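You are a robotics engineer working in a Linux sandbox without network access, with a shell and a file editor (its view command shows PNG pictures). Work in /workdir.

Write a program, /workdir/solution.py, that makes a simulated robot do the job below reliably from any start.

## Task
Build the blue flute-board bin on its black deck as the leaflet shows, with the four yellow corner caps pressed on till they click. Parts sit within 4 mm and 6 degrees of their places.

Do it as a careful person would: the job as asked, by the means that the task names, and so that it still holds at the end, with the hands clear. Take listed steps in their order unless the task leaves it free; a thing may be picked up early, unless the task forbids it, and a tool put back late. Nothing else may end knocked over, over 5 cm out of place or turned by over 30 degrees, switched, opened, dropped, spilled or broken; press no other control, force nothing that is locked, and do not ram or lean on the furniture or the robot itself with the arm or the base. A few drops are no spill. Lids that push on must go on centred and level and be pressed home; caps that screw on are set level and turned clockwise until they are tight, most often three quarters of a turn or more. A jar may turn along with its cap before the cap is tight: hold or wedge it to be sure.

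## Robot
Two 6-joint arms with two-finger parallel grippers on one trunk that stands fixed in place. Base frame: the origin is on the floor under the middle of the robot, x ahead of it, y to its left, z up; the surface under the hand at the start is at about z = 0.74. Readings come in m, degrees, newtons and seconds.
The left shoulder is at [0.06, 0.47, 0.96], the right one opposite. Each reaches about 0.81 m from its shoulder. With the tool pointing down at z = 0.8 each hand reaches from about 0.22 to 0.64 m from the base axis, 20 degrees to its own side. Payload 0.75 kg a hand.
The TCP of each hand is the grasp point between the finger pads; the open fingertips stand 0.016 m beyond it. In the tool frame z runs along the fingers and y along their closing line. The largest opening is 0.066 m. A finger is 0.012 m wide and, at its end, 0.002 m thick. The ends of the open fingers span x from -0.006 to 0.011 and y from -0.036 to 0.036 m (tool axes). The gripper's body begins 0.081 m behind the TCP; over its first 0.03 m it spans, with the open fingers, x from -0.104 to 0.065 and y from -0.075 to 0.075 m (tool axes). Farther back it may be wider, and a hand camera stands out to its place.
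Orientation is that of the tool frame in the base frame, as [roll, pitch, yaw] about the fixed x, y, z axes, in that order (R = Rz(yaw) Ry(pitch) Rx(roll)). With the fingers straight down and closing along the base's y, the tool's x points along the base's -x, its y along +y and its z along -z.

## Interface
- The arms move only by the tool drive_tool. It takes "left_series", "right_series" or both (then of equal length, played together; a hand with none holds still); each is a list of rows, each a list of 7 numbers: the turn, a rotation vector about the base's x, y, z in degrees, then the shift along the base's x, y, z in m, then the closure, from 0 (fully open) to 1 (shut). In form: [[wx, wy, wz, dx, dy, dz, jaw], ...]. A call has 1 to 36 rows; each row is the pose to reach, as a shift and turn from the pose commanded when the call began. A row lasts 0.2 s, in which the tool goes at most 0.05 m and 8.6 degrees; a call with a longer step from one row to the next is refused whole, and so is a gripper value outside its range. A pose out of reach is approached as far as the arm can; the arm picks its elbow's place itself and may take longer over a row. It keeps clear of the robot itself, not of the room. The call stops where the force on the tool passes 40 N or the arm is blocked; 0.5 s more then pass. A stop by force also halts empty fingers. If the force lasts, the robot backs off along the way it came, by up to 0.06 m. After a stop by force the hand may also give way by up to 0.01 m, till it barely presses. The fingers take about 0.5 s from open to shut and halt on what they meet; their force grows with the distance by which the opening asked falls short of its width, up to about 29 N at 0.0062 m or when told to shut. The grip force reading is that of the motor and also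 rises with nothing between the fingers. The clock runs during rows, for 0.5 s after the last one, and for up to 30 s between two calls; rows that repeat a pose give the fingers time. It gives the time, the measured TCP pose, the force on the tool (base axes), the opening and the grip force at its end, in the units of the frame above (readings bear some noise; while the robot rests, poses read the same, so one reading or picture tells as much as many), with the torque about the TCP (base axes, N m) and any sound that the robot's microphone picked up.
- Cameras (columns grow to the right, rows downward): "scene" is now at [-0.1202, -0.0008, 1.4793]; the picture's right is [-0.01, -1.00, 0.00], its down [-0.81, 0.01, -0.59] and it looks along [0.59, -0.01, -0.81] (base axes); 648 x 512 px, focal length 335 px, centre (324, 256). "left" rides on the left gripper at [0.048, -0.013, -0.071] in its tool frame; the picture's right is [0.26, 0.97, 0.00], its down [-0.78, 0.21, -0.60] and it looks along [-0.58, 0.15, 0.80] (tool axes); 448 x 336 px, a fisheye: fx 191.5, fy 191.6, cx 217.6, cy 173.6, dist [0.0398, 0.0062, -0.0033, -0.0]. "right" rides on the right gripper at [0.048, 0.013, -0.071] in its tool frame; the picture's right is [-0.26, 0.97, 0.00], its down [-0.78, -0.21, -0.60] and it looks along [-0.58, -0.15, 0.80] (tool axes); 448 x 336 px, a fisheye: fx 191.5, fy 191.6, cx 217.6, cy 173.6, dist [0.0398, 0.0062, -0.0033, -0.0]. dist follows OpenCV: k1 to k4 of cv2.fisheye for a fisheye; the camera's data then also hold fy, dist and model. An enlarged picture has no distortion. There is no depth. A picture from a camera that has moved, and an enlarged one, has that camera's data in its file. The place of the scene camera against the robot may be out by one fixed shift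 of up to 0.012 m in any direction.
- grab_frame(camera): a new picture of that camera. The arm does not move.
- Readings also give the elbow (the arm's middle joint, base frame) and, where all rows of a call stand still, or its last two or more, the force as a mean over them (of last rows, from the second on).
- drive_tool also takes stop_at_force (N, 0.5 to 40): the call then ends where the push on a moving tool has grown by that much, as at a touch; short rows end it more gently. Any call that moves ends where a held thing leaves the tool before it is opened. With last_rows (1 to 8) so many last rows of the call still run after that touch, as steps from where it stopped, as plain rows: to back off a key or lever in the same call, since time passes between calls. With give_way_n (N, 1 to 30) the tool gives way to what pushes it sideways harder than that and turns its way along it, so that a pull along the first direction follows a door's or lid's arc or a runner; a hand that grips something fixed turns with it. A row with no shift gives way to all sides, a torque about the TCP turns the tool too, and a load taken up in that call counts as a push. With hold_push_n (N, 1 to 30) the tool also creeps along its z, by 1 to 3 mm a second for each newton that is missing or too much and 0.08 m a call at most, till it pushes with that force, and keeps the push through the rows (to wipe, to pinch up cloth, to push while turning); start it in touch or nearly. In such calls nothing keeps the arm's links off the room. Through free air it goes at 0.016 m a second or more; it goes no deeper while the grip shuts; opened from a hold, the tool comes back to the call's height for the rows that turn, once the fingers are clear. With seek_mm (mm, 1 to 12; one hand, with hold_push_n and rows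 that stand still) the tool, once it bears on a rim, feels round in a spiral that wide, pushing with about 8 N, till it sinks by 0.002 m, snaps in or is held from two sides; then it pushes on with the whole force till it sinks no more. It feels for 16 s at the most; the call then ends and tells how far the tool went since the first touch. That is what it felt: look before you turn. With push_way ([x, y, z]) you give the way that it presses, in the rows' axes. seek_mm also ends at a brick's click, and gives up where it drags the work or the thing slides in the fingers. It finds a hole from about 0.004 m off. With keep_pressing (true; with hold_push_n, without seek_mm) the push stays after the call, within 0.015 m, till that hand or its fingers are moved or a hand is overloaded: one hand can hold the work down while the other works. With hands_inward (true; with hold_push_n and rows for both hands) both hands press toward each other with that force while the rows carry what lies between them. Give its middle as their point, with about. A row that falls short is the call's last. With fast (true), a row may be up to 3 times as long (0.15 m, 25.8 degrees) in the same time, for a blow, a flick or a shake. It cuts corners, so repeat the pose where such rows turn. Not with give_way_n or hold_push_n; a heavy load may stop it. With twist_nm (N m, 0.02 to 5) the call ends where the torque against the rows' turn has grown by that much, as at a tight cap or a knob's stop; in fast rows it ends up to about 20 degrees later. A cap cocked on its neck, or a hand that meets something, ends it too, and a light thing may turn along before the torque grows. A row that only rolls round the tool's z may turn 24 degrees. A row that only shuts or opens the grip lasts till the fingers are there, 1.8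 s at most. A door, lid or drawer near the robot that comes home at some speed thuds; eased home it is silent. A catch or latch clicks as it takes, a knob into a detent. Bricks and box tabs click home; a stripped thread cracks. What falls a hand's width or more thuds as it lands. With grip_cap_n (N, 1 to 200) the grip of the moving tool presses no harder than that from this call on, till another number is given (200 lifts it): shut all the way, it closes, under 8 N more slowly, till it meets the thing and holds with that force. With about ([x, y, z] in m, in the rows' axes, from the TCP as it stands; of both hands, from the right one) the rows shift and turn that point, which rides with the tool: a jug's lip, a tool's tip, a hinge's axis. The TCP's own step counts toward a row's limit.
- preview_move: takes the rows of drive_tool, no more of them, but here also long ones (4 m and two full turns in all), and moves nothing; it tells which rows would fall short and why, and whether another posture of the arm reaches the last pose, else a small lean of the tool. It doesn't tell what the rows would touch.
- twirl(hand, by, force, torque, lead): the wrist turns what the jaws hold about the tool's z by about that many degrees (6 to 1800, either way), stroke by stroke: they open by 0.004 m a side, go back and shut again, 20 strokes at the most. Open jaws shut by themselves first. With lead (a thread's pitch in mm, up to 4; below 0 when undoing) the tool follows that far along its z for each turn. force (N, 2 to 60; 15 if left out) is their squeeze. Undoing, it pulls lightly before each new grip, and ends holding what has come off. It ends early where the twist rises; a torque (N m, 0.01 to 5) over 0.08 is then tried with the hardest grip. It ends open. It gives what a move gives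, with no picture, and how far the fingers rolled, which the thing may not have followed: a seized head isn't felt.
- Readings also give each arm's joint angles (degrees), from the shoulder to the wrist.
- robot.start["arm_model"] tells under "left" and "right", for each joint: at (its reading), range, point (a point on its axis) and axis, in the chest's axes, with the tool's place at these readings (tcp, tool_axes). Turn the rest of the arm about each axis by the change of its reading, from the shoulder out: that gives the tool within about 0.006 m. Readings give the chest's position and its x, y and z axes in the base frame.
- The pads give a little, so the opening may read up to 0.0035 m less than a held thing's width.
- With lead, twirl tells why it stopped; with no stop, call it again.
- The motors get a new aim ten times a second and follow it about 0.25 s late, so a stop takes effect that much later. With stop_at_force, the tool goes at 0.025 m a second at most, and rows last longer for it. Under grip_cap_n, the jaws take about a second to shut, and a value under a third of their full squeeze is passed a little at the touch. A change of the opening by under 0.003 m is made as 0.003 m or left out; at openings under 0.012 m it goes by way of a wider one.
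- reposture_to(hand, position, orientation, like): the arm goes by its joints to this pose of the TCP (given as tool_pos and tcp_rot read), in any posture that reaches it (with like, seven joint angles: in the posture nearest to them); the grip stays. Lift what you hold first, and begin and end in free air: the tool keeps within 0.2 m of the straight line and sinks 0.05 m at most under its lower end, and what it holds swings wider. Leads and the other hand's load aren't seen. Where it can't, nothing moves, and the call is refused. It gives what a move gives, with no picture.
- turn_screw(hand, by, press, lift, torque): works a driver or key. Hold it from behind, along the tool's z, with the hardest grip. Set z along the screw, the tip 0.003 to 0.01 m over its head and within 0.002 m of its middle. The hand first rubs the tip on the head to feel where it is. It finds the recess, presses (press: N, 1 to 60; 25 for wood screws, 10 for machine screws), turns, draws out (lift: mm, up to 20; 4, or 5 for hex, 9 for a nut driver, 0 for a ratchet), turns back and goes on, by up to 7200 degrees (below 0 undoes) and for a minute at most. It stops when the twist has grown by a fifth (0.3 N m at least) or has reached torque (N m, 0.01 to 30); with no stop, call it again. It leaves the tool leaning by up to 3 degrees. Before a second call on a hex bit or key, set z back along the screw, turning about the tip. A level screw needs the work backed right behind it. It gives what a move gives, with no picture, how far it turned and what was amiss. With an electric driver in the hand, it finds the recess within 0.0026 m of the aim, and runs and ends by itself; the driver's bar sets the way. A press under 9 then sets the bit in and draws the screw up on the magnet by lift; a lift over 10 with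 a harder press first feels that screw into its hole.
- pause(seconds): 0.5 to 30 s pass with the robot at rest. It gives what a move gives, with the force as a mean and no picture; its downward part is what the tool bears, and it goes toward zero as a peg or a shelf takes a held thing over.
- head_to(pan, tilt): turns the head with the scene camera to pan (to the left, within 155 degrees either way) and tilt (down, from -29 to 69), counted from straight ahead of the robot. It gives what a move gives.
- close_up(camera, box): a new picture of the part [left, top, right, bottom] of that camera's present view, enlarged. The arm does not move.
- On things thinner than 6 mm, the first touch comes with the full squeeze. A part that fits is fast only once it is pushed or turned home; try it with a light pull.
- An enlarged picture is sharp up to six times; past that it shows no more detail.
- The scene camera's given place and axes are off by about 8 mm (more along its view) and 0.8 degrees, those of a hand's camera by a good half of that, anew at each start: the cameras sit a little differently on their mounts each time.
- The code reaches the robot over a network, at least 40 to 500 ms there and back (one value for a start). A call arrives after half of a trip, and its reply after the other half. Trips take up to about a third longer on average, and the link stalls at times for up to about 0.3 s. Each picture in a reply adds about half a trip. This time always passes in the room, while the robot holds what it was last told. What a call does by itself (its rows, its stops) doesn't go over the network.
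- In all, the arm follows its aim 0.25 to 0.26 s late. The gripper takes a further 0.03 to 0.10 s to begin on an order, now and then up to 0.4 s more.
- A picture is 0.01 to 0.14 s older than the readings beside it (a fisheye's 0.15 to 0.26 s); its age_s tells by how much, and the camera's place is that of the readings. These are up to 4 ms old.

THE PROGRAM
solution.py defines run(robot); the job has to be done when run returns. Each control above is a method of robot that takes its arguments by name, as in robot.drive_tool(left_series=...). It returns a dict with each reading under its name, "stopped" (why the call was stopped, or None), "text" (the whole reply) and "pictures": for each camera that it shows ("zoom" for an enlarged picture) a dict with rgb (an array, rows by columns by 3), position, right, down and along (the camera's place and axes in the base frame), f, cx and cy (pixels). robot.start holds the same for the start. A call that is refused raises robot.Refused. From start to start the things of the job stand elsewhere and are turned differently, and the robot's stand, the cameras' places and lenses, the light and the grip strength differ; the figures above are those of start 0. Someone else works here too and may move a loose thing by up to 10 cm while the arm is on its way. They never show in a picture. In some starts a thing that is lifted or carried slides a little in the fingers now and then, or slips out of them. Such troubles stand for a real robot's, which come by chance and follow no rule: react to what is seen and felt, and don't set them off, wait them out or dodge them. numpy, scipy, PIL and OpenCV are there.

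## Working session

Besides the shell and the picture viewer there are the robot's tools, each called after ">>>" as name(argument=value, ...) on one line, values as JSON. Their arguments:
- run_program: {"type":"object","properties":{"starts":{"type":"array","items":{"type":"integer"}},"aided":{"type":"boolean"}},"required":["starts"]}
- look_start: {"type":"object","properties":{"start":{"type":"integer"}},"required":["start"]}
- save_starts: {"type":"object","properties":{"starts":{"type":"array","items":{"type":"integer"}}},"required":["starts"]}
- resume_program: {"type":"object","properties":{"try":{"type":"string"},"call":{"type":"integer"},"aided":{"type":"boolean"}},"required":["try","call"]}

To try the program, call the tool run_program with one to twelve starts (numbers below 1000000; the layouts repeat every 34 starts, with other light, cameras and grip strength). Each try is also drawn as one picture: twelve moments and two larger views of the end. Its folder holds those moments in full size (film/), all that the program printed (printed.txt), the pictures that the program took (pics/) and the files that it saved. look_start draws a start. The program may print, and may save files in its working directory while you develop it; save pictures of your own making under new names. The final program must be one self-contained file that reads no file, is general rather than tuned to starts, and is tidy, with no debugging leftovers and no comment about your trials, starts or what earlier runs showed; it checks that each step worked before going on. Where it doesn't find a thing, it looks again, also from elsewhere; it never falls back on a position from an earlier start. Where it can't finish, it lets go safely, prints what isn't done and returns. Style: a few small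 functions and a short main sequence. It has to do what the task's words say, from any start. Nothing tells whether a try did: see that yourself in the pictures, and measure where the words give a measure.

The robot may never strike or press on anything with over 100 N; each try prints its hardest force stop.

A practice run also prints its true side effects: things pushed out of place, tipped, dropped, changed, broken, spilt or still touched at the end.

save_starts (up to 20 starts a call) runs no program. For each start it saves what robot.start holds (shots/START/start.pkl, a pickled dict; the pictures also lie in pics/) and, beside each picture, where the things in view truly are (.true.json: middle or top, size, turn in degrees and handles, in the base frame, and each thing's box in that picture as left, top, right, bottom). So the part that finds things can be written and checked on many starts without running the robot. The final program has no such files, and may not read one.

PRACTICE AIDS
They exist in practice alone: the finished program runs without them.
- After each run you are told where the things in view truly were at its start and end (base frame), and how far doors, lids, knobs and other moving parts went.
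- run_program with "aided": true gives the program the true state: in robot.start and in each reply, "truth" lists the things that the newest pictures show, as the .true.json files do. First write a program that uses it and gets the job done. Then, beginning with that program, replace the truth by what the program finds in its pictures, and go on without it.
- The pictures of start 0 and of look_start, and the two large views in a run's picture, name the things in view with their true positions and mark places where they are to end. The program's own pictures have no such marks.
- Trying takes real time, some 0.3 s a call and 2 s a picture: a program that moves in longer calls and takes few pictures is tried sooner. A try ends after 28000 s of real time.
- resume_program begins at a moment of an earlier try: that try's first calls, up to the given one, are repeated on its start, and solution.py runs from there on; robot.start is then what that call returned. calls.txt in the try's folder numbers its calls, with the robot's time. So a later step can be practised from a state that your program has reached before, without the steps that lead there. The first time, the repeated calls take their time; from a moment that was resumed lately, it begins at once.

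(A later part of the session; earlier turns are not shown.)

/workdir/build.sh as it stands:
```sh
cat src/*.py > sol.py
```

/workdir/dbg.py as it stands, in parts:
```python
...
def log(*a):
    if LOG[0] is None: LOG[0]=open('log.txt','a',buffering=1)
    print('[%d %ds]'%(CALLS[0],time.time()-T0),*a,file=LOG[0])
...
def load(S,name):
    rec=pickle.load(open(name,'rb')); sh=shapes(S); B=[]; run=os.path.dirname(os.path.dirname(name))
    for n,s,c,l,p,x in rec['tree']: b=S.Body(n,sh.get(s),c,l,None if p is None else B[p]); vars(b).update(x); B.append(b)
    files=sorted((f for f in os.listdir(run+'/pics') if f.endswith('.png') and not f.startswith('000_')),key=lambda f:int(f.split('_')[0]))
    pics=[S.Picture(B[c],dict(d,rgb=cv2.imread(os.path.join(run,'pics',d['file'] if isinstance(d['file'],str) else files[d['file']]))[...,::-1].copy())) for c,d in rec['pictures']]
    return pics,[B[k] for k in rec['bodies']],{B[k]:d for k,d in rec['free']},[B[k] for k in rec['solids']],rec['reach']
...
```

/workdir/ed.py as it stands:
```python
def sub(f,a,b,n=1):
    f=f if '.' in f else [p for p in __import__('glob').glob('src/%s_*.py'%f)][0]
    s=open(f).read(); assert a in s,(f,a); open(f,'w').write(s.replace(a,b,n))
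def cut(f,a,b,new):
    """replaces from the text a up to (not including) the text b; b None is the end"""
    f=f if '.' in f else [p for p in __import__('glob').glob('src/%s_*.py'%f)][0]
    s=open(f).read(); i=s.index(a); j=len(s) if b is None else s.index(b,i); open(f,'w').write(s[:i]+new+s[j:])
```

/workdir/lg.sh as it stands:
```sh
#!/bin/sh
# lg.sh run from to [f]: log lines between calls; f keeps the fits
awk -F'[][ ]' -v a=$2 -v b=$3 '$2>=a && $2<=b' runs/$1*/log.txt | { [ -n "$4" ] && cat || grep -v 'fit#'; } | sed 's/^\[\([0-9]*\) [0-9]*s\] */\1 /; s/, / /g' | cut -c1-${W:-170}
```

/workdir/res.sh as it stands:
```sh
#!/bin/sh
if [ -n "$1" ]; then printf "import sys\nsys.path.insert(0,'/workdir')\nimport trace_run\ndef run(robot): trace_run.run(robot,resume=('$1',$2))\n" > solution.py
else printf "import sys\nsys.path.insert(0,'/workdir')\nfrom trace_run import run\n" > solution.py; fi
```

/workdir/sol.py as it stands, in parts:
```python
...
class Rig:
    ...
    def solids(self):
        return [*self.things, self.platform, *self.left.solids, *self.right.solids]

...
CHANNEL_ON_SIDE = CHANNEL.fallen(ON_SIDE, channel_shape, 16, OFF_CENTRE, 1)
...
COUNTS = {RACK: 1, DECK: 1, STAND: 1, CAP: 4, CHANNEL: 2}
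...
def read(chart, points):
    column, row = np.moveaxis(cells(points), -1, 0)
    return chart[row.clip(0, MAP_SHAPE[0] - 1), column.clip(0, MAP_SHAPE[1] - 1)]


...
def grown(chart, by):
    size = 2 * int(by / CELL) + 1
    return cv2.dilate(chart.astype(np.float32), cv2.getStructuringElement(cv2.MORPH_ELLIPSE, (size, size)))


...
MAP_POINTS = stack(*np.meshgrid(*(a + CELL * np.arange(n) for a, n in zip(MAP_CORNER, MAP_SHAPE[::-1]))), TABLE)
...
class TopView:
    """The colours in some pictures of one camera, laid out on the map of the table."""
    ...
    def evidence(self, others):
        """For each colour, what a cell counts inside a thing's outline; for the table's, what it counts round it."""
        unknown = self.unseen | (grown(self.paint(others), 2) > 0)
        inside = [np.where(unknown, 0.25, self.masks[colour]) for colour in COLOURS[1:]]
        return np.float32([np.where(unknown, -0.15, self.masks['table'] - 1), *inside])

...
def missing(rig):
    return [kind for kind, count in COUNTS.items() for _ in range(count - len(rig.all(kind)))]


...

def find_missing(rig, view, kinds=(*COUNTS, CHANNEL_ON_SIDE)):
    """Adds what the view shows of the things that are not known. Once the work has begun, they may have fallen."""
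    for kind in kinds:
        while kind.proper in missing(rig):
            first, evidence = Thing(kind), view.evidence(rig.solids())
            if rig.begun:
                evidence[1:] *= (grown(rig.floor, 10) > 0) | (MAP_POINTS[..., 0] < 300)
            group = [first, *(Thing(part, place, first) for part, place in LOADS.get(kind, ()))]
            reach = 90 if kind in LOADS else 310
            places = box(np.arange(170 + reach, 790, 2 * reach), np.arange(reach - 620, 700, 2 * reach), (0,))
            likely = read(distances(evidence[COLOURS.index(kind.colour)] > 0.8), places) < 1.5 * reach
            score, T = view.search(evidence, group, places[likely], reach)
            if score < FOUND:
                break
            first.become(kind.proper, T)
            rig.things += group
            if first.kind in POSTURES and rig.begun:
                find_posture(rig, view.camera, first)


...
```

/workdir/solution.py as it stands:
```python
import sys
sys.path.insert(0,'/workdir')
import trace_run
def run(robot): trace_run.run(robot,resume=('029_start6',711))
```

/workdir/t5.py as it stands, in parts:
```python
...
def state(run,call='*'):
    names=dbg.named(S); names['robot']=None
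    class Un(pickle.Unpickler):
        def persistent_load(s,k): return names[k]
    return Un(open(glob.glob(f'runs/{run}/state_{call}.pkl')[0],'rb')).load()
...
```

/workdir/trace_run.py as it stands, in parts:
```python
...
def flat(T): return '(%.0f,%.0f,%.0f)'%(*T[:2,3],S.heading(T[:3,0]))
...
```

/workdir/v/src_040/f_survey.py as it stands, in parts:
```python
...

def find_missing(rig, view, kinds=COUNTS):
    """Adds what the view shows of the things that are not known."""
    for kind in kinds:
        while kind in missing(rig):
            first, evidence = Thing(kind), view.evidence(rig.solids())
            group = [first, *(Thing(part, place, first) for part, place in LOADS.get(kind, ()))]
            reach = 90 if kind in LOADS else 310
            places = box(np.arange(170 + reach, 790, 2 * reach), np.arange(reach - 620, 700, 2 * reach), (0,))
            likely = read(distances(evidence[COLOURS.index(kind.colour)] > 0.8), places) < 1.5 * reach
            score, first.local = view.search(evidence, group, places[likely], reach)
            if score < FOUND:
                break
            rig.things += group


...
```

```bash
cd /workdir; W=220 ./lg.sh 045_start6 0 9999 | grep -v "offset\|press"
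```

```text
715 SURVEY
719 POSTURE channel (255,-154,-82) 16 False
719 DIFFERS ['channel(255,-143,-82) e[30.0 127.0 2.0] a80 tilt90']
719 TAKE right channel (255,-154,-82) lean 30 head 98 tilt 0 cost 3.8
730 TROUBLE the channel is not where it was
735 SURVEY
738 DIFFERS ['channel(178,-117,-79) e[107.0 101.0 2.0] a77 tilt90']
738 DRAG left short wall (313,51,-28) lean 10 head -28 tilt 0 cost 0.0 (359,140,-118) -> (372,158,-117) 2
767 SURVEY
770 DIFFERS ['channel(178,-117,-79) e[107.0 101.0 2.0] a77 tilt90']
770 TAKE left channel (285,-26,-2) lean 10 head -2 tilt 0 cost 0.0
793 says ['stopped in row 7 (left hand): the held thing left the tool; the commanded pose is now the measured one']
793 TROUBLE the left arm has stopped: stopped in row 7 (left hand): the held thing left the tool; the commanded pose is now the measured one
799 SURVEY
803 POSTURE channel (284,-16,180) 16 False
803 DIFFERS ['missing channel' 'missing channel']
803 DRAG left short wall (324,67,-27) lean 10 head -27 tilt 0 cost 0.0 (370,156,-117) -> (462,176,-108) 6
832 SURVEY
835 DIFFERS ['missing channel' 'missing channel']
835 TAKE left channel (285,-16,180) lean 10 head 180 tilt 0 cost 2.0
857 says ['stopped in row 7 (left hand): the held thing left the tool; the commanded pose is now the measured one']
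857 TROUBLE the left arm has stopped: stopped in row 7 (left hand): the held thing left the tool; the commanded pose is now the measured one
863 SURVEY
867 POSTURE channel (292,-16,0) 16 False
867 DIFFERS ['missing channel' 'missing channel']
867 TAKE left channel (292,-16,0) lean 10 head -180 tilt 0 cost 2.1
892 ACROSS right cost 8.0 [360.4 28.6 1008.5 47.9 14.6 51.4]
920 SURVEY
923 DIFFERS ['channel(178,-117,-79) e[101.0 -263.0 361.0] a-81 tilt90' 'channel(286,-384,20) e[-7.0 4.0 -4.0] a-0 tilt161']
923 LAY channel (680,-480,0)
933 SURVEY
937 POSTURE channel (683,-489,1) 12 False
937 DIFFERS ['missing channel' 'missing channel']
937 DRAG left short wall (426,80,-17) lean 10 head -17 tilt 0 cost 0.0 (456,176,-107) -> (408,68,-117) 7
966 SURVEY
969 DIFFERS ['missing channel' 'missing channel']
969 TAKE right channel (683,-489,1) lean 20 head 1 tilt 0 cost 0.0
991 ACROSS left cost 6.8 [396.2 -31.3 1005.5 -110.2 -25.8 68.3]
1026 SURVEY
1029 DIFFERS ['channel(178,-117,-79) e[60.0 532.0 374.0] a59 tilt90' 'channel(236,416,-23) e[2.0 -1.0 2.0] a3 tilt14']
1029 LAY channel (660,460,-60)
1039 SURVEY
1043 POSTURE channel (664,448,-60) 12 True
1043 DIFFERS ['channel(178,-117,-79) e[487.0 575.0 2.0] a19 tilt90']
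1043 TAKE left channel (664,448,-60) lean 20 head -60 tilt 0 cost 1.0
1073 INSERT channel (0,-70,0) joints [-42 37 83 -23 58 83]
1105 seated [-0.6 -0.2 0.2 -0.0 0.1 -0.0]
```

View /workdir/runs/045_start6/film.png

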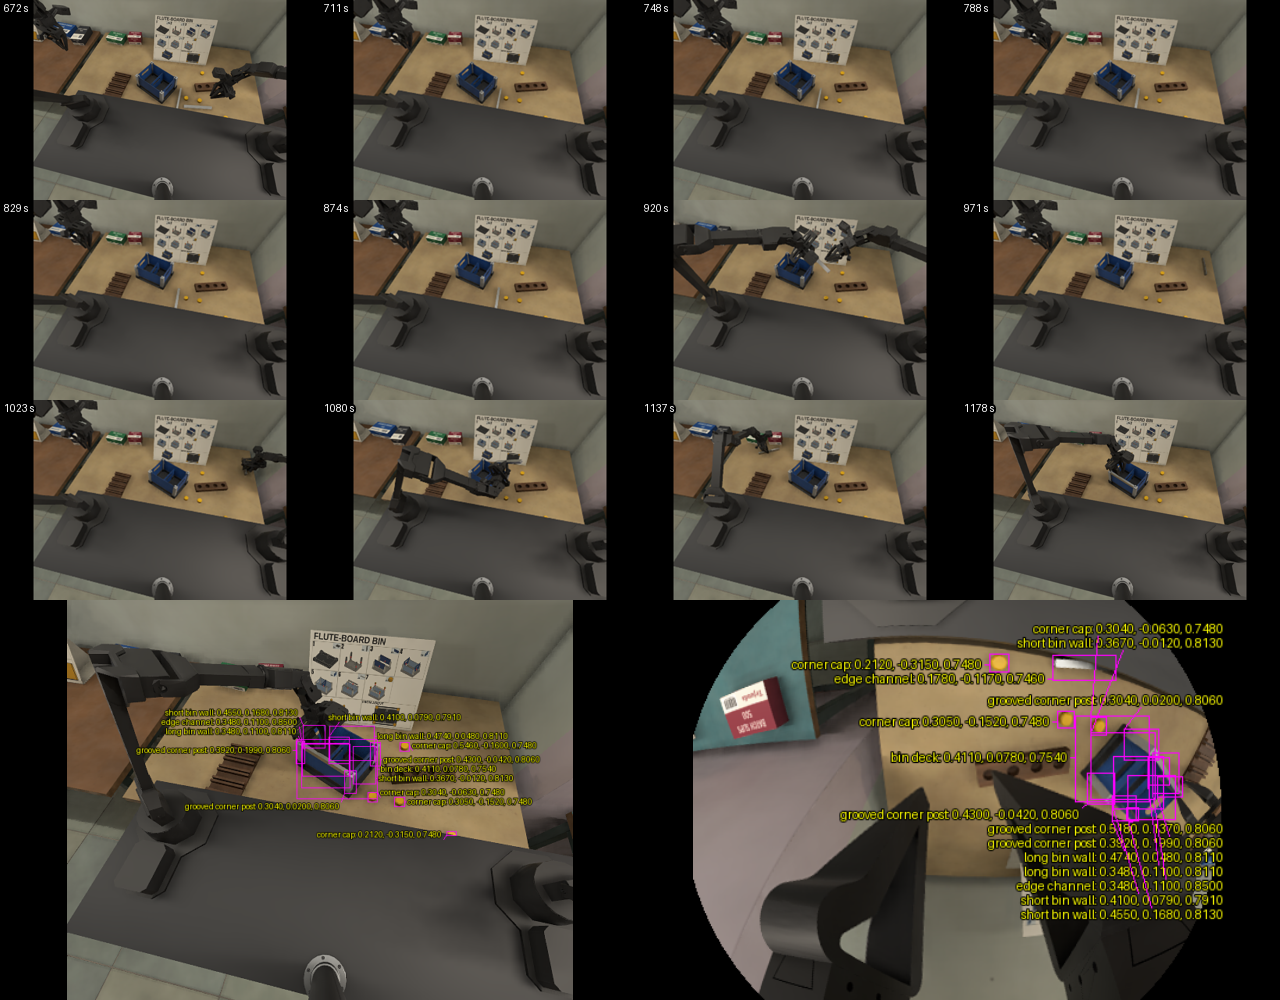

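```bash
cd /workdir; cat sl.py; python sl.py 2>&1 | tail -40; W=200 ./lg.sh 040_start36 715 738; grep -c "left the tool" runs/0[34]*/log.txt | grep -v ":0"
```

```text
"""sl.py runs...: jumps of the grip in the fits of each carry"""
import sys,glob,re,numpy as np
for run in sys.argv[1:]:
  for f in sorted(glob.glob(f'runs/{run}*/log.txt')):
    out=[]; n=0; phase=''; seen={}
    for l in open(f):
        m=re.match(r'\[(\d+) \d+s\] TAKE \w+ (.*?) \(.*lean (\d+)',l)
        if m: name=m[2]+m[3]; n+=1; phase='lift'
        if 'INSERT' in l: phase='carry'
        m=re.match(r'\[(\d+) .*fit#.* grip\[(.*?)\]',l)
        if m:
            g=np.array(m[2].split(),float)
            if np.hypot(g[0],g[2])>3.5 and phase: seen[m[1]]='%s %s %s %s'%(m[1],name,phase,g[[0,2,4]].tolist())
        if ' offset ' in l: phase=''
        if 'left the tool' in l: seen[l]='DROP '+l.split()[0]+name
    print(f[5:-8],n,list(seen.values()))
733 TROUBLE the channel is not where it was
734 says ['stopped in row 1 (right hand): the held thing left the tool; the commanded pose is now the measured one']
738 SURVEY
runs/034_start45/log.txt:1
runs/034_start52/log.txt:1
runs/040_start36/log.txt:1
runs/045_start6/log.txt:4
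```

```bash
cd /workdir; python sl.py 029 031 034 039 040 045 2>&1 | cut -c1-420; W=200 ./lg.sh 040_start36 700 738 f
```

```text
029_start0 16 []
029_start17 16 ['1549 cap30 lift [-2.3, -5.5, -0.3]']
029_start2 15 ['207 post10 carry [0.2, -5.6, 0.3]']
029_start3 15 []
029_start6 15 ['428 short wall10 carry [0.9, 5.5, -0.0]', 'DROP [703channel30', '706 channel30 lift [4.5, 7.5, 3.5]']
029_start9 7 []
031_start12 15 ['357 post30 lift [5.2, 4.9, -2.3]']
031_start15 15 ['79 post30 lift [5.6, 7.2, -1.5]', '86 post30 carry [2.7, 4.5, -1.3]']
031_start4 16 []
031_start7 16 []
031_start8 10 ['501 short wall10 carry [1.3, 4.7, -0.5]']
031_start9 15 []
034_start39 15 ['506 long wall10 lift [-0.3, -3.9, -0.0]']
034_start44 15 []
034_start45 13 ['447 short wall10 carry [0.6, 3.8, -0.2]', '600 divider10 carry [0.8, 5.8, -0.1]', 'DROP [674channel10']
034_start47 5 []
034_start48 16 ['98 post30 lift [4.5, 7.3, 0.5]', '105 post30 carry [3.2, 3.0, -2.0]']
034_start50 15 []
034_start52 4 ['53 post30 lift [11.1, 12.8, -4.2]', 'DROP [54post30', '61 post30 carry [-1.6, -3.8, -1.3]', '289 post20 lift [2.2, -4.4, 0.2]', '296 post20 carry [-6.5, 5.2, -0.6]']
034_start53 15 []
034_start6 15 ['668 channel20 lift [-1.8, -3.6, -0.2]']
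034_start8 19 []
039_start12 15 []
039_start45 9 ['563 short wall30 lift [-5.6, 0.4, -0.8]', '615 short wall30 carry [-5.4, -3.4, -1.8]', '627 short wall30 carry [-9.0, -8.6, -2.7]', '639 short wall30 carry [-7.0, -6.2, -3.8]']
039_start47 8 []
039_start5 15 ['434 long wall30 lift [-1.5, -3.5, 0.3]', '769 channel20 lift [-1.9, -3.6, 0.1]']
039_start52 16 ['840 divider10 carry [1.0, -3.9, -1.6]']
039_start8 15 []
040_start35 14 []
040_start36 17 ['344 long wall10 carry [0.7, 6.2, -1.0]', '733 channel20 lift [5.0, 10.5, 1.6]', 'DROP [734channel20']
040_start37 16 ['340 long wall10 lift [1.1, 5.3, 0.0]']
040_start45 9 ['584 divider10 carry [1.1, 5.2, 0.4]', '661 divider10 carry [-1.3, 4.6, -1.4]', '810 divider10 carry [2.3, 5.0, 0.0]']
040_start47 15 []
040_start52 15 []
045_start6 6 ['DROP [793channel10', 'DROP [793channel10', 'DROP [857channel10', 'DROP [857channel10']
701 fit#307 0.7s di=0.87 de=0.75 wa=0.79 wa=0.86 wa=0.86 wa=0.83 po=0.88 po=0.33 po=0.87 po=0.90 | hand[0.2 -0.8 -0.2 0.3 -0.0 0.2]
701 seated [-0.7 -0.1 -0.0 -0.1 0.1 0.2]
704 SURVEY
707 fit#308 1.4s ra=0.99 di=0.84 wa=0.76 wa=0.80 wa=0.88 wa=0.74 de=0.81 st=0.96 po=0.84 po=0.71 po=0.82 po=0.89 ca=0.49 ca=0.66 ca=0.64 ca=0.47 ch=0.91 ch=0.94 | 
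707 TAKE right channel (635,-176,-91) lean 20 head 89 tilt 6 cost 2.9
711 fit#309 0.3s ra=0.17 di=0.00 wa=0.00 wa=0.00 wa=0.00 wa=0.00 de=0.45 st=0.52 po=0.00 po=0.00 po=0.00 po=0.00 ca=0.67 ca=0.00 ca=0.00 ca=0.00 ch=0.00 ch=0.75 | hand[-9.2 3.3 2.6 0.1 -0.7 1.0]
711 fit#310 0.5s ra=0.17 di=0.00 wa=0.00 wa=0.00 wa=0.00 wa=0.00 de=0.45 st=0.45 po=0.00 po=0.00 po=0.00 po=0.00 ca=0.67 ca=0.00 ca=0.00 ca=0.00 ch=0.00 ch=0.75 | hand[-1.5 -0.4 0.1 -0.2 0.6 0.0]
711 fit#311 0.2s ra=0.09 di=0.00 wa=0.00 wa=0.00 wa=0.00 wa=0.00 de=0.45 st=0.48 po=0.00 po=0.00 po=0.00 po=0.00 ca=0.64 ca=0.00 ca=0.00 ca=0.00 ch=0.00 ch=0.67 | hand[-6.3 -10.3 12.1 2.2 1.7 -2.5]
711 fit#312 0.2s ra=0.17 di=0.00 wa=0.00 wa=0.00 wa=0.00 wa=0.00 de=0.43 st=0.52 po=0.00 po=0.00 po=0.00 po=0.00 ca=0.64 ca=0.00 ca=0.00 ca=0.00 ch=0.00 ch=0.74 | hand[-3.3 -1.3 1.1 -0.5 1.3 0.1]
714 fit#313 0.6s ch=0.83 st=0.86 po=0.00 ca=0.78 | 
720 fit#328 0.2s ch=0.79 st=0.83 po=0.00 ca=0.68 | hand[-0.5 2.5 -1.3 -0.4 0.0 -1.0]
727 fit#343 0.2s ch=0.83 st=0.86 po=0.00 ca=0.68 | hand[-0.7 0.3 -0.3 -0.1 0.1 -0.0]
733 fit#344 0.2s ch=0.25 | hand[1.4 1.6 0.8 0.1 -0.4 0.5] grip[1.6 0.2 1.3 0.0 -4.0 0.1]
733 fit#345 0.1s ch=0.27 | hand[1.3 1.3 0.5 0.0 -0.4 0.4] grip[1.9 0.1 2.0 0.1 -4.2 -0.0]
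733 fit#346 0.1s ch=0.41 | hand[5.7 1.1 11.8 -1.9 -1.9 5.3] grip[5.0 0.1 10.5 -0.2 1.6 -0.3]
733 TROUBLE the channel is not where it was
734 says ['stopped in row 1 (right hand): the held thing left the tool; the commanded pose is now the measured one']
738 SURVEY
```

```bash
cd /workdir; ls runs/045_start6 | grep state | sort -t_ -k2 -n | tr '\n' ' '; ./res.sh 045_start6 1039; echo 6 > v/STOP
```

```text
state_715.pkl state_735.pkl state_767.pkl state_799.pkl state_832.pkl state_863.pkl state_920.pkl state_933.pkl state_966.pkl state_1026.pkl state_1039.pkl 
```

>>> resume_program(try="045_start6", call=1039, aided=true)

```text
start 6: the program ran to its end; ended at 1371 s after 214 calls; force stops 0; side effects: none; picture: runs/046_start6/film.png
truly, at the start (base frame, m): bin deck middle [0.294, 0.158, 0.754], turned 83.0 degrees; grooved corner post middle [0.406, -0.144, 0.806], turned -74.0 degrees; grooved corner post middle [0.421, -0.197, 0.806], turned 16.0 degrees; grooved corner post middle [0.436, -0.25, 0.806], turned -74.0 degrees; grooved corner post middle [0.451, -0.303, 0.806], turned 16.0 degrees; long bin wall middle [0.368, 0.424, 0.791], turned -93.0 degrees; edge channel middle [0.244, -0.141, 0.748], turned -84.0 degrees; long bin wall middle [0.418, 0.421, 0.791], turned -93.0 degrees; edge channel middle [0.285, -0.016, 0.748], turned -2.0 degrees; short bin wall middle [0.218, 0.432, 0.793], turned -93.0 degrees; short bin wall middle [0.268, 0.429, 0.793], turned -93.0 degrees; short bin wall middle [0.318, 0.426, 0.793], turned -93.0 degrees; corner cap middle [0.305, -0.152, 0.748], turned 8.0 degrees; corner cap middle [0.546, -0.16, 0.748], turned 39.0 degrees; corner cap middle [0.212, -0.315, 0.748], turned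 16.0 degrees; corner cap middle [0.304, -0.063, 0.748], turned -169.0 degrees
truly, at the end (base frame, m): bin deck middle [0.41, 0.079, 0.754], turned -116.0 degrees; grooved corner post middle [0.302, 0.019, 0.807], turned -26.0 degrees; grooved corner post middle [0.428, -0.042, 0.807], turned 64.0 degrees; grooved corner post middle [0.517, 0.137, 0.806], turned 154.0 degrees; grooved corner post middle [0.392, 0.2, 0.806], turned -117.0 degrees; long bin wall middle [0.473, 0.048, 0.811], turned -116.0 degrees; edge channel middle [0.178, -0.117, 0.746], turned -79.0 degrees; long bin wall middle [0.347, 0.11, 0.812], turned -116.0 degrees; edge channel middle [0.345, 0.107, 0.85], turned -116.0 degrees; short bin wall middle [0.409, 0.079, 0.791], turned -26.0 degrees; short bin wall middle [0.454, 0.168, 0.813], turned -26.0 degrees; short bin wall middle [0.366, -0.012, 0.813], turned -26.0 degrees; corner cap middle [0.305, -0.152, 0.748], turned 8.0 degrees; corner cap middle [0.546, -0.16, 0.748], turned 39.0 degrees; corner cap middle [0.212, -0.315, 0.748], turned 16.0 degrees; corner cap middle [0.304, -0.063, 0.748], turned -169.0 degrees
Trouble: the left arm has stopped: stopped in row 7 (left hand): the held thing left the tool; the commanded pose is now the measured one
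Trouble: the channel is not where it was
Trouble: the channel is not where it was
```

```bash
cd /workdir; W=220 ./lg.sh 046_start6 0 9999 | grep -v "offset\|press"; W=220 ./lg.sh 046_start6 1195 9999 f | tail -40
```

```text
1039 SURVEY
1043 POSTURE channel (659,455,-60) 16 False
1043 DIFFERS ['missing channel' 'missing channel']
1043 TAKE left channel (659,455,-60) lean 20 head -60 tilt 0 cost 0.0
1066 says ['stopped in row 7 (left hand): the held thing left the tool; the commanded pose is now the measured one']
1066 TROUBLE the left arm has stopped: stopped in row 7 (left hand): the held thing left the tool; the commanded pose is now the measured one
1072 SURVEY
1076 POSTURE channel (654,457,-60) 16 False
1076 DIFFERS ['missing channel' 'missing channel']
1076 TAKE left channel (654,457,-60) lean 10 head -60 tilt 0 cost 0.8
1100 ACROSS right cost 7.6 [395.5 22.8 1020.2 31.8 -25.2 -57.4]
1131 SURVEY
1134 DIFFERS ['channel(178,-117,-79) e[99.0 -263.0 360.0] a-81 tilt90' 'channel(283,-385,-160) e[-6.0 5.0 1.0] a-0 tilt20']
1134 LAY channel (680,-480,180)
1144 SURVEY
1148 POSTURE channel (683,-490,1) 12 True
1148 DIFFERS ['channel(178,-117,-79) e[505.0 -362.0 2.0] a80 tilt90']
1148 TAKE right channel (683,-490,1) lean 20 head 1 tilt 0 cost 1.5
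1174 INSERT channel (0,-70,180) joints [64 55 52 0 55 1]
1205 seated [0.3 0.5 0.2 -0.3 0.1 0.0]
1208 SURVEY
1212 POSTURE channel (597,-18,89) 12 True
1212 DIFFERS ['channel(178,-117,-79) e[169.0 227.0 104.0] a-37 tilt90']
1212 TAKE right channel (600,-19,88) lean 30 head 88 tilt -18 cost 9.0
1219 TROUBLE the channel is not where it was
1223 SURVEY
1227 POSTURE channel (597,-19,89) 12 True
1227 DIFFERS ['channel(178,-117,-79) e[169.0 227.0 104.0] a-37 tilt90']
1227 TAKE right channel (599,-20,88) lean 30 head 88 tilt -26 cost 9.3
1234 TROUBLE the channel is not where it was
1238 SURVEY
1242 POSTURE channel (597,-18,89) 12 True
1242 DIFFERS ['channel(178,-117,-79) e[169.0 227.0 103.0] a-37 tilt90']
1242 TAKE right channel (600,-18,88) lean 20 head 88 tilt -26 cost 9.4
1253 TROUBLE the channel has slid
1212 fit#362 0.6s ra=0.97 di=0.79 wa=0.59 wa=0.25 wa=0.70 wa=0.61 de=0.75 st=0.95 po=0.87 po=0.86 po=0.82 po=0.84 ca=0.68 ca=0.73 ca=0.70 ca=0.39 ch=0.91 ch=0.48 | channel[-0.7 -2.4 0.0 0.0 -0.0 -0.1]
1212 DIFFERS ['channel(178,-117,-79) e[169.0 227.0 104.0] a-37 tilt90']
1212 TAKE right channel (600,-19,88) lean 30 head 88 tilt -18 cost 9.0
1216 fit#363 0.1s ra=0.00 di=0.42 wa=0.00 wa=0.00 wa=0.64 wa=0.00 de=0.52 st=0.00 po=0.00 po=0.63 po=0.00 po=0.00 ca=0.00 ca=0.00 ca=0.00 ca=0.00 ch=0.00 ch=0.35 | hand[-0.7 -4.7 -0.6 0.6 0.6 -0.3]
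1216 fit#364 0.1s ra=0.00 di=0.42 wa=0.00 wa=0.00 wa=0.67 wa=0.00 de=0.53 st=0.00 po=0.00 po=0.59 po=0.00 po=0.00 ca=0.00 ca=0.00 ca=0.00 ca=0.00 ch=0.00 ch=0.35 | 
1216 fit#365 0.1s ra=0.00 di=0.43 wa=0.00 wa=0.00 wa=0.74 wa=0.00 de=0.53 st=0.00 po=0.00 po=0.59 po=0.00 po=0.00 ca=0.00 ca=0.00 ca=0.00 ca=0.00 ch=0.00 ch=0.34 | hand[4.8 0.6 -4.4 0.9 1.0 -1.4]
1216 fit#366 0.1s ra=0.00 di=0.38 wa=0.00 wa=0.00 wa=0.64 wa=0.00 de=0.53 st=0.00 po=0.00 po=0.59 po=0.00 po=0.00 ca=0.00 ca=0.00 ca=0.00 ca=0.00 ch=0.00 ch=0.34 | 
1219 fit#367 0.4s ch=0.29 di=0.72 wa=0.00 wa=0.04 wa=0.89 de=0.44 po=0.25 po=0.91 ca=0.76 | hand[1.0 5.6 0.9 -0.7 0.3 0.5] channel[-1.1 -3.7 -0.1 0.0 -0.0 0.2]
1219 fit#368 0.4s ch=0.34 di=0.72 wa=0.00 wa=0.04 wa=0.85 de=0.57 po=0.62 po=0.91 ca=0.75 | hand[-0.2 9.3 -5.9 1.7 2.0 1.8] channel[-0.2 -4.5 -0.1 0.0 -0.0 -2.5]
1219 fit#369 0.4s ch=0.22 di=0.75 wa=0.00 wa=0.06 wa=0.85 de=0.68 po=0.57 po=0.91 ca=0.75 | hand[2.4 0.8 2.5 -0.5 -0.3 0.7] channel[-0.2 -3.5 -0.0 0.0 0.0 -0.0] cap[0.0 0.1 -0.0 0.0 0.0 1.2]
1219 TROUBLE the channel is not where it was
1223 SURVEY
1227 POSTURE channel (597,-19,89) 12 True
1227 fit#406 0.6s ra=0.96 di=0.77 wa=0.60 wa=0.25 wa=0.74 wa=0.63 de=0.76 st=0.95 po=0.87 po=0.87 po=0.52 po=0.84 ca=0.67 ca=0.74 ca=0.70 ca=0.39 ch=0.91 ch=0.49 | channel[-0.4 -2.4 0.0 0.0 -0.0 -0.1]
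1227 DIFFERS ['channel(178,-117,-79) e[169.0 227.0 104.0] a-37 tilt90']
1227 TAKE right channel (599,-20,88) lean 30 head 88 tilt -26 cost 9.3
1231 fit#407 0.1s ra=0.00 di=0.25 wa=0.00 wa=0.00 wa=0.52 wa=0.00 de=0.47 st=0.00 po=0.00 po=0.61 po=0.00 po=0.00 ca=0.00 ca=0.00 ca=0.00 ca=0.00 ch=0.08 ch=0.33 | hand[1.7 0.2 -3.4 -0.1 0.7 -0.2]
1231 fit#408 0.1s ra=0.00 di=0.25 wa=0.00 wa=0.00 wa=0.52 wa=0.00 de=0.47 st=0.00 po=0.00 po=0.61 po=0.00 po=0.00 ca=0.00 ca=0.00 ca=0.00 ca=0.00 ch=0.08 ch=0.33 | 
1231 fit#409 0.1s ra=0.00 di=0.27 wa=0.00 wa=0.00 wa=0.50 wa=0.00 de=0.48 st=0.00 po=0.00 po=0.61 po=0.00 po=0.00 ca=0.00 ca=0.00 ca=0.00 ca=0.00 ch=0.08 ch=0.33 | hand[6.6 0.5 -7.7 0.7 1.4 -1.7]
1231 fit#410 0.1s ra=0.00 di=0.25 wa=0.00 wa=0.00 wa=0.52 wa=0.00 de=0.48 st=0.00 po=0.00 po=0.61 po=0.00 po=0.00 ca=0.00 ca=0.00 ca=0.00 ca=0.00 ch=0.08 ch=0.31 | 
1234 fit#411 0.4s ch=0.41 di=0.80 wa=0.08 wa=0.06 wa=0.92 de=0.76 po=0.89 po=0.92 ca=0.75 | hand[-0.6 0.2 2.3 -0.4 -0.4 0.6] channel[-1.5 -9.7 0.0 -0.0 0.0 -0.0]
1234 fit#412 0.4s ch=0.38 di=0.79 wa=0.08 wa=0.06 wa=0.88 de=0.65 po=0.88 po=0.92 ca=0.74 | hand[2.0 7.1 5.4 0.1 0.0 2.4] channel[1.0 -3.5 -0.0 -0.0 -0.0 -1.9]
1234 fit#413 0.4s ch=0.23 di=0.80 wa=0.08 wa=0.04 wa=0.91 de=0.75 po=0.89 po=0.92 ca=0.74 | hand[-2.1 1.8 2.5 -0.1 -0.1 0.6] channel[-9.9 -3.6 -0.1 0.0 0.0 -0.2] cap[-0.0 0.1 -0.0 -0.0 0.0 0.8]
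1234 TROUBLE the channel is not where it was
1238 SURVEY
1242 POSTURE channel (597,-18,89) 12 True
1242 fit#450 0.6s ra=0.96 di=0.80 wa=0.58 wa=0.25 wa=0.77 wa=0.62 de=0.77 st=0.95 po=0.87 po=0.87 po=0.52 po=0.86 ca=0.70 ca=0.74 ca=0.68 ca=0.39 ch=0.91 ch=0.47 | channel[-0.5 -2.4 0.0 0.0 -0.0 -0.1]
1242 DIFFERS ['channel(178,-117,-79) e[169.0 227.0 103.0] a-37 tilt90']
1242 TAKE right channel (600,-18,88) lean 20 head 88 tilt -26 cost 9.4
1246 fit#451 0.1s ra=0.00 di=0.00 wa=0.00 wa=0.00 wa=0.64 wa=0.00 de=0.27 st=0.00 po=0.00 po=0.09 po=0.00 po=0.00 ca=0.00 ca=0.00 ca=0.00 ca=0.00 ch=0.00 ch=0.44 | hand[2.1 10.3 8.3 -0.9 -1.5 0.8]
1246 fit#452 0.1s ra=0.00 di=0.00 wa=0.00 wa=0.00 wa=0.62 wa=0.00 de=0.25 st=0.00 po=0.00 po=0.00 po=0.00 po=0.00 ca=0.00 ca=0.00 ca=0.00 ca=0.00 ch=0.00 ch=0.49 | hand[-2.8 -0.1 5.4 -0.4 -0.3 0.4]
1246 fit#453 0.1s ra=0.00 di=0.09 wa=0.00 wa=0.00 wa=0.62 wa=0.00 de=0.24 st=0.00 po=0.00 po=0.00 po=0.00 po=0.00 ca=0.00 ca=0.00 ca=0.00 ca=0.00 ch=0.00 ch=0.46 | hand[6.4 10.6 8.7 -0.4 -0.3 -0.2]
1246 fit#454 0.1s ra=0.00 di=0.00 wa=0.00 wa=0.00 wa=0.63 wa=0.00 de=0.25 st=0.00 po=0.00 po=0.00 po=0.00 po=0.00 ca=0.00 ca=0.00 ca=0.00 ca=0.00 ch=0.00 ch=0.49 | hand[1.7 -0.7 0.5 -0.4 -0.3 0.2]
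1249 fit#455 0.4s ch=0.38 di=0.79 wa=0.00 wa=0.01 wa=0.94 de=0.50 po=0.00 po=0.91 ca=0.74 | hand[-2.0 -3.3 -0.8 0.3 -0.5 0.1] channel[-1.9 -3.5 0.0 -0.0 0.0 -0.1]
1249 fit#456 0.3s ch=0.44 di=0.79 wa=0.00 wa=0.01 wa=0.94 de=0.48 po=0.14 po=0.91 ca=0.75 | hand[-0.3 -0.6 -3.0 0.3 0.2 -0.3] channel[1.6 -0.5 -0.0 0.0 -0.0 0.1]
1249 fit#457 0.3s ch=0.43 di=0.75 wa=0.00 wa=0.01 wa=0.87 de=0.40 po=0.00 po=0.91 ca=0.17 | hand[3.5 -20.6 1.7 -6.3 0.1 4.0] channel[-3.8 -2.4 0.0 -0.0 -0.0 -1.4] cap[-5.6 1.8 -0.0 -0.0 0.0 0.3]
1253 fit#472 0.4s ch=0.47 di=0.76 wa=0.00 wa=0.01 wa=0.93 de=0.66 po=0.00 po=0.91 ca=0.77 | hand[-1.5 1.2 -0.2 0.9 -0.2 -0.7] channel[-0.5 -3.1 0.0 0.0 0.0 -0.0]
1253 fit#473 0.4s ch=0.47 di=0.76 wa=0.00 wa=0.01 wa=0.93 de=0.67 po=0.00 po=0.91 ca=0.74 | hand[-1.1 1.2 0.4 0.9 0.8 -0.9] channel[-1.6 -3.1 -0.0 0.0 -0.0 0.1]
1253 fit#474 0.4s ch=0.52 di=0.76 wa=0.00 wa=0.01 wa=0.93 de=0.65 po=0.00 po=0.91 ca=0.75 | hand[-4.2 6.6 -2.9 1.2 0.9 -1.0] channel[0.6 2.7 -0.0 0.0 -0.0 0.0] cap[0.0 0.1 -0.0 0.0 0.0 1.4]
1253 TROUBLE the channel has slid
```

```bash
cd /workdir; python - <<'EOF'
from ed import *
sub('f',"""def find_missing(rig, view, kinds=(*COUNTS, CHANNEL_ON_SIDE)):""","""def find_missing(rig, view, kinds=COUNTS):""")
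sub('f',"""    for kind in kinds:
        while kind.proper in missing(rig):""","""    for kind in [*kinds, CHANNEL_ON_SIDE] if rig.begun else kinds:
        while kind.proper in missing(rig):""")
sub('f',"""            if rig.begun:
                evidence[1:] *= (grown(rig.floor, 10) > 0) | (MAP_POINTS[..., 0] < 300)
""","""            if rig.floor is not None:
                evidence[1:] *= cv2.morphologyEx(np.uint8(rig.floor), cv2.MORPH_CLOSE, np.ones((31, 31))) | (MAP_POINTS[..., 0] < 300)
""")
EOF
sh build.sh; cat > t26.py <<'EOF'
"""t26.py run call fit: what the scene survey finds of missing parts"""
from t5 import *
s0=TopView.search
def se(self,ev,group,*a): r=s0(self,ev,group,*a); print('  ',group[0].name,group[0].kind.width,'%.2f'%r[0],r[1] is not None and TR.flat(r[1])); return r
TopView.search=se
S.find_posture=lambda *a:None
for run,call,n in (('046_start6',1208,362),('044_start6',736,95),('045_start6',799,None),('045_start6',933,None),('045_start6',1039,None),('046_start6',1072,None),('040_start36',738,None)):
    import t22
    rig=state(run,call); rig.begun=True
    if n is None:
        import re; n=int([m for m in re.finditer(r'\[(\d+) \d+s\] fit#(\d+)',open('runs/%s/log.txt'%run).read()) if int(m[1])>call][0][2])
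    pics=dbg.load(S,'runs/%s/ov/%03d.pkl'%(run,n))[0]; print(run,call)
    find_missing(rig,TopView(pics))
EOF
python t26.py; python t5.py 2>&1 | cut -c1-200 | tail -30
```

```text
046_start6 1208
   channel 12 0.34 (602,-31,89)
   channel 16 0.42 (607,-31,-90)
044_start6 736
   channel 12 0.18 (288,-27,-2)
   channel 16 0.21 (290,-27,-2)
045_start6 799
   channel 12 0.50 (282,-14,-3)
   channel 12 0.16 (212,-211,-90)
   channel 16 0.19 (286,-17,-0)
045_start6 933
   channel 12 0.49 (683,-489,0)
   channel 12 0.16 (212,-211,-90)
   channel 16 0.19 (689,-490,-180)
045_start6 1039
   channel 12 0.63 (664,449,-60)
   channel 12 0.16 (212,71,-90)
   channel 16 0.17 (666,452,-60)
046_start6 1072
   channel 12 0.73 (649,456,-60)
   channel 12 0.16 (212,-152,-90)
   channel 16 0.17 (640,452,-61)
040_start36 738
   channel 12 0.63 (655,-179,85)
0 10s [] platform 14 margins [0.08 0.07 0.07 0.12] ra0.77 de0.94 st0.79 ca0.84 ca0.81 ca0.82 ca0.69 ch0.81 ch0.75
      false ['ca0.00', 'ch0.37']
1 10s ['cap'] platform 1 margins [0.07 0.07 0.07 0.07] ra0.80 de0.93 st0.84 ca0.83 ca0.79 ca0.78 ca0.22 ch0.78 ch0.72 ca0.22 ca0.50
      false ['ca0.00', 'ch0.16']
3 9s [] platform 14 margins [0.07 0.06 0.07 0.07] ra0.78 de0.93 st0.82 ca0.85 ca0.83 ca0.79 ca0.80 ch0.74 ch0.69
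      false ['ca0.00', 'ch0.16']
5 10s [] platform 25 margins [0.06 0.06 0.09 0.07] ra0.74 de0.94 st0.83 ca0.84 ca0.82 ca0.82 ca0.82 ch0.78 ch0.73
      false ['ca0.00', 'ch0.20']
6 11s ['cap'] platform 11 margins [0.07 0.07 0.07 0.06] ra0.68 de0.89 st0.82 ca0.84 ca0.80 ca0.22 ch0.81 ch0.57 ca0.80 ca0.22 ca0.84
      false ['ca0.00', 'ch0.18']
8 10s [] platform 4 margins [0.07 0.07 0.07 0.07] ra0.76 de0.94 st0.85 ca0.83 ca0.82 ca0.82 ca0.83 ch0.84 ch0.77
      false ['ca0.00', 'ch0.21']
9 11s [] platform 11 margins [0.07 0.07 0.07 0.11] ra0.76 de0.92 st0.85 ca0.83 ca0.79 ca0.81 ca0.76 ch0.81 ch0.72
      false ['ca0.00', 'ch0.16']
12 11s [] platform 25 margins [0.07 0.07 0.06 0.07] ra0.77 de0.90 st0.80 ca0.84 ca0.82 ca0.82 ca0.22 ch0.79 ch0.58 ca0.82
      false ['ca0.00', 'ch0.20']
16 13s [] platform 25 margins [0.06 0.07 0.07 0.07] ra0.79 de0.91 st0.78 ca0.83 ca0.81 ca0.82 ca0.66 ch0.79 ch0.77
      false ['ca0.00', 'ch0.29']
17 11s [] platform 16 margins [0.06 0.07 0.07 0.07] ra0.78 de0.92 st0.81 ca0.85 ca0.85 ca0.84 ca0.74 ch0.82 ch0.57
      false ['ca0.00', 'ch0.19']
18 15s ['cap'] platform 25 margins [0.07 0.07 0.07 0.07] ra0.67 de0.86 st0.72 ca0.84 ca0.81 ca0.84 ca0.37 ch0.80 ch0.74 ca0.37 ca0.24 ca0.24 ca0.68
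      false ['ca0.00', 'ch0.15']
19 11s [] platform 25 margins [0.06 0.07 0.06 0.06] ra0.79 de0.91 st0.79 ca0.86 ca0.83 ca0.84 ca0.78 ch0.72 ch0.43
      false ['ca0.00', 'ch0.20']
```

```bash
cd /workdir; cat > t27.py <<'EOF'
from t5 import *
rig=state('046_start6',1208); pics=dbg.load(S,'runs/046_start6/ov/362.pkl')[0]; v=TopView(pics)
ev=v.evidence(rig.solids()); m=cv2.morphologyEx(np.uint8(rig.floor), cv2.MORPH_CLOSE, np.ones((31, 31)))
im=np.hstack([rig.floor*255,m*255,v.masks['grey']*255,v.masks['table']*255]).astype(np.uint8)
cv2.imwrite('v/m.png',im)
EOF
python t27.py
```

```text
(no output)
```

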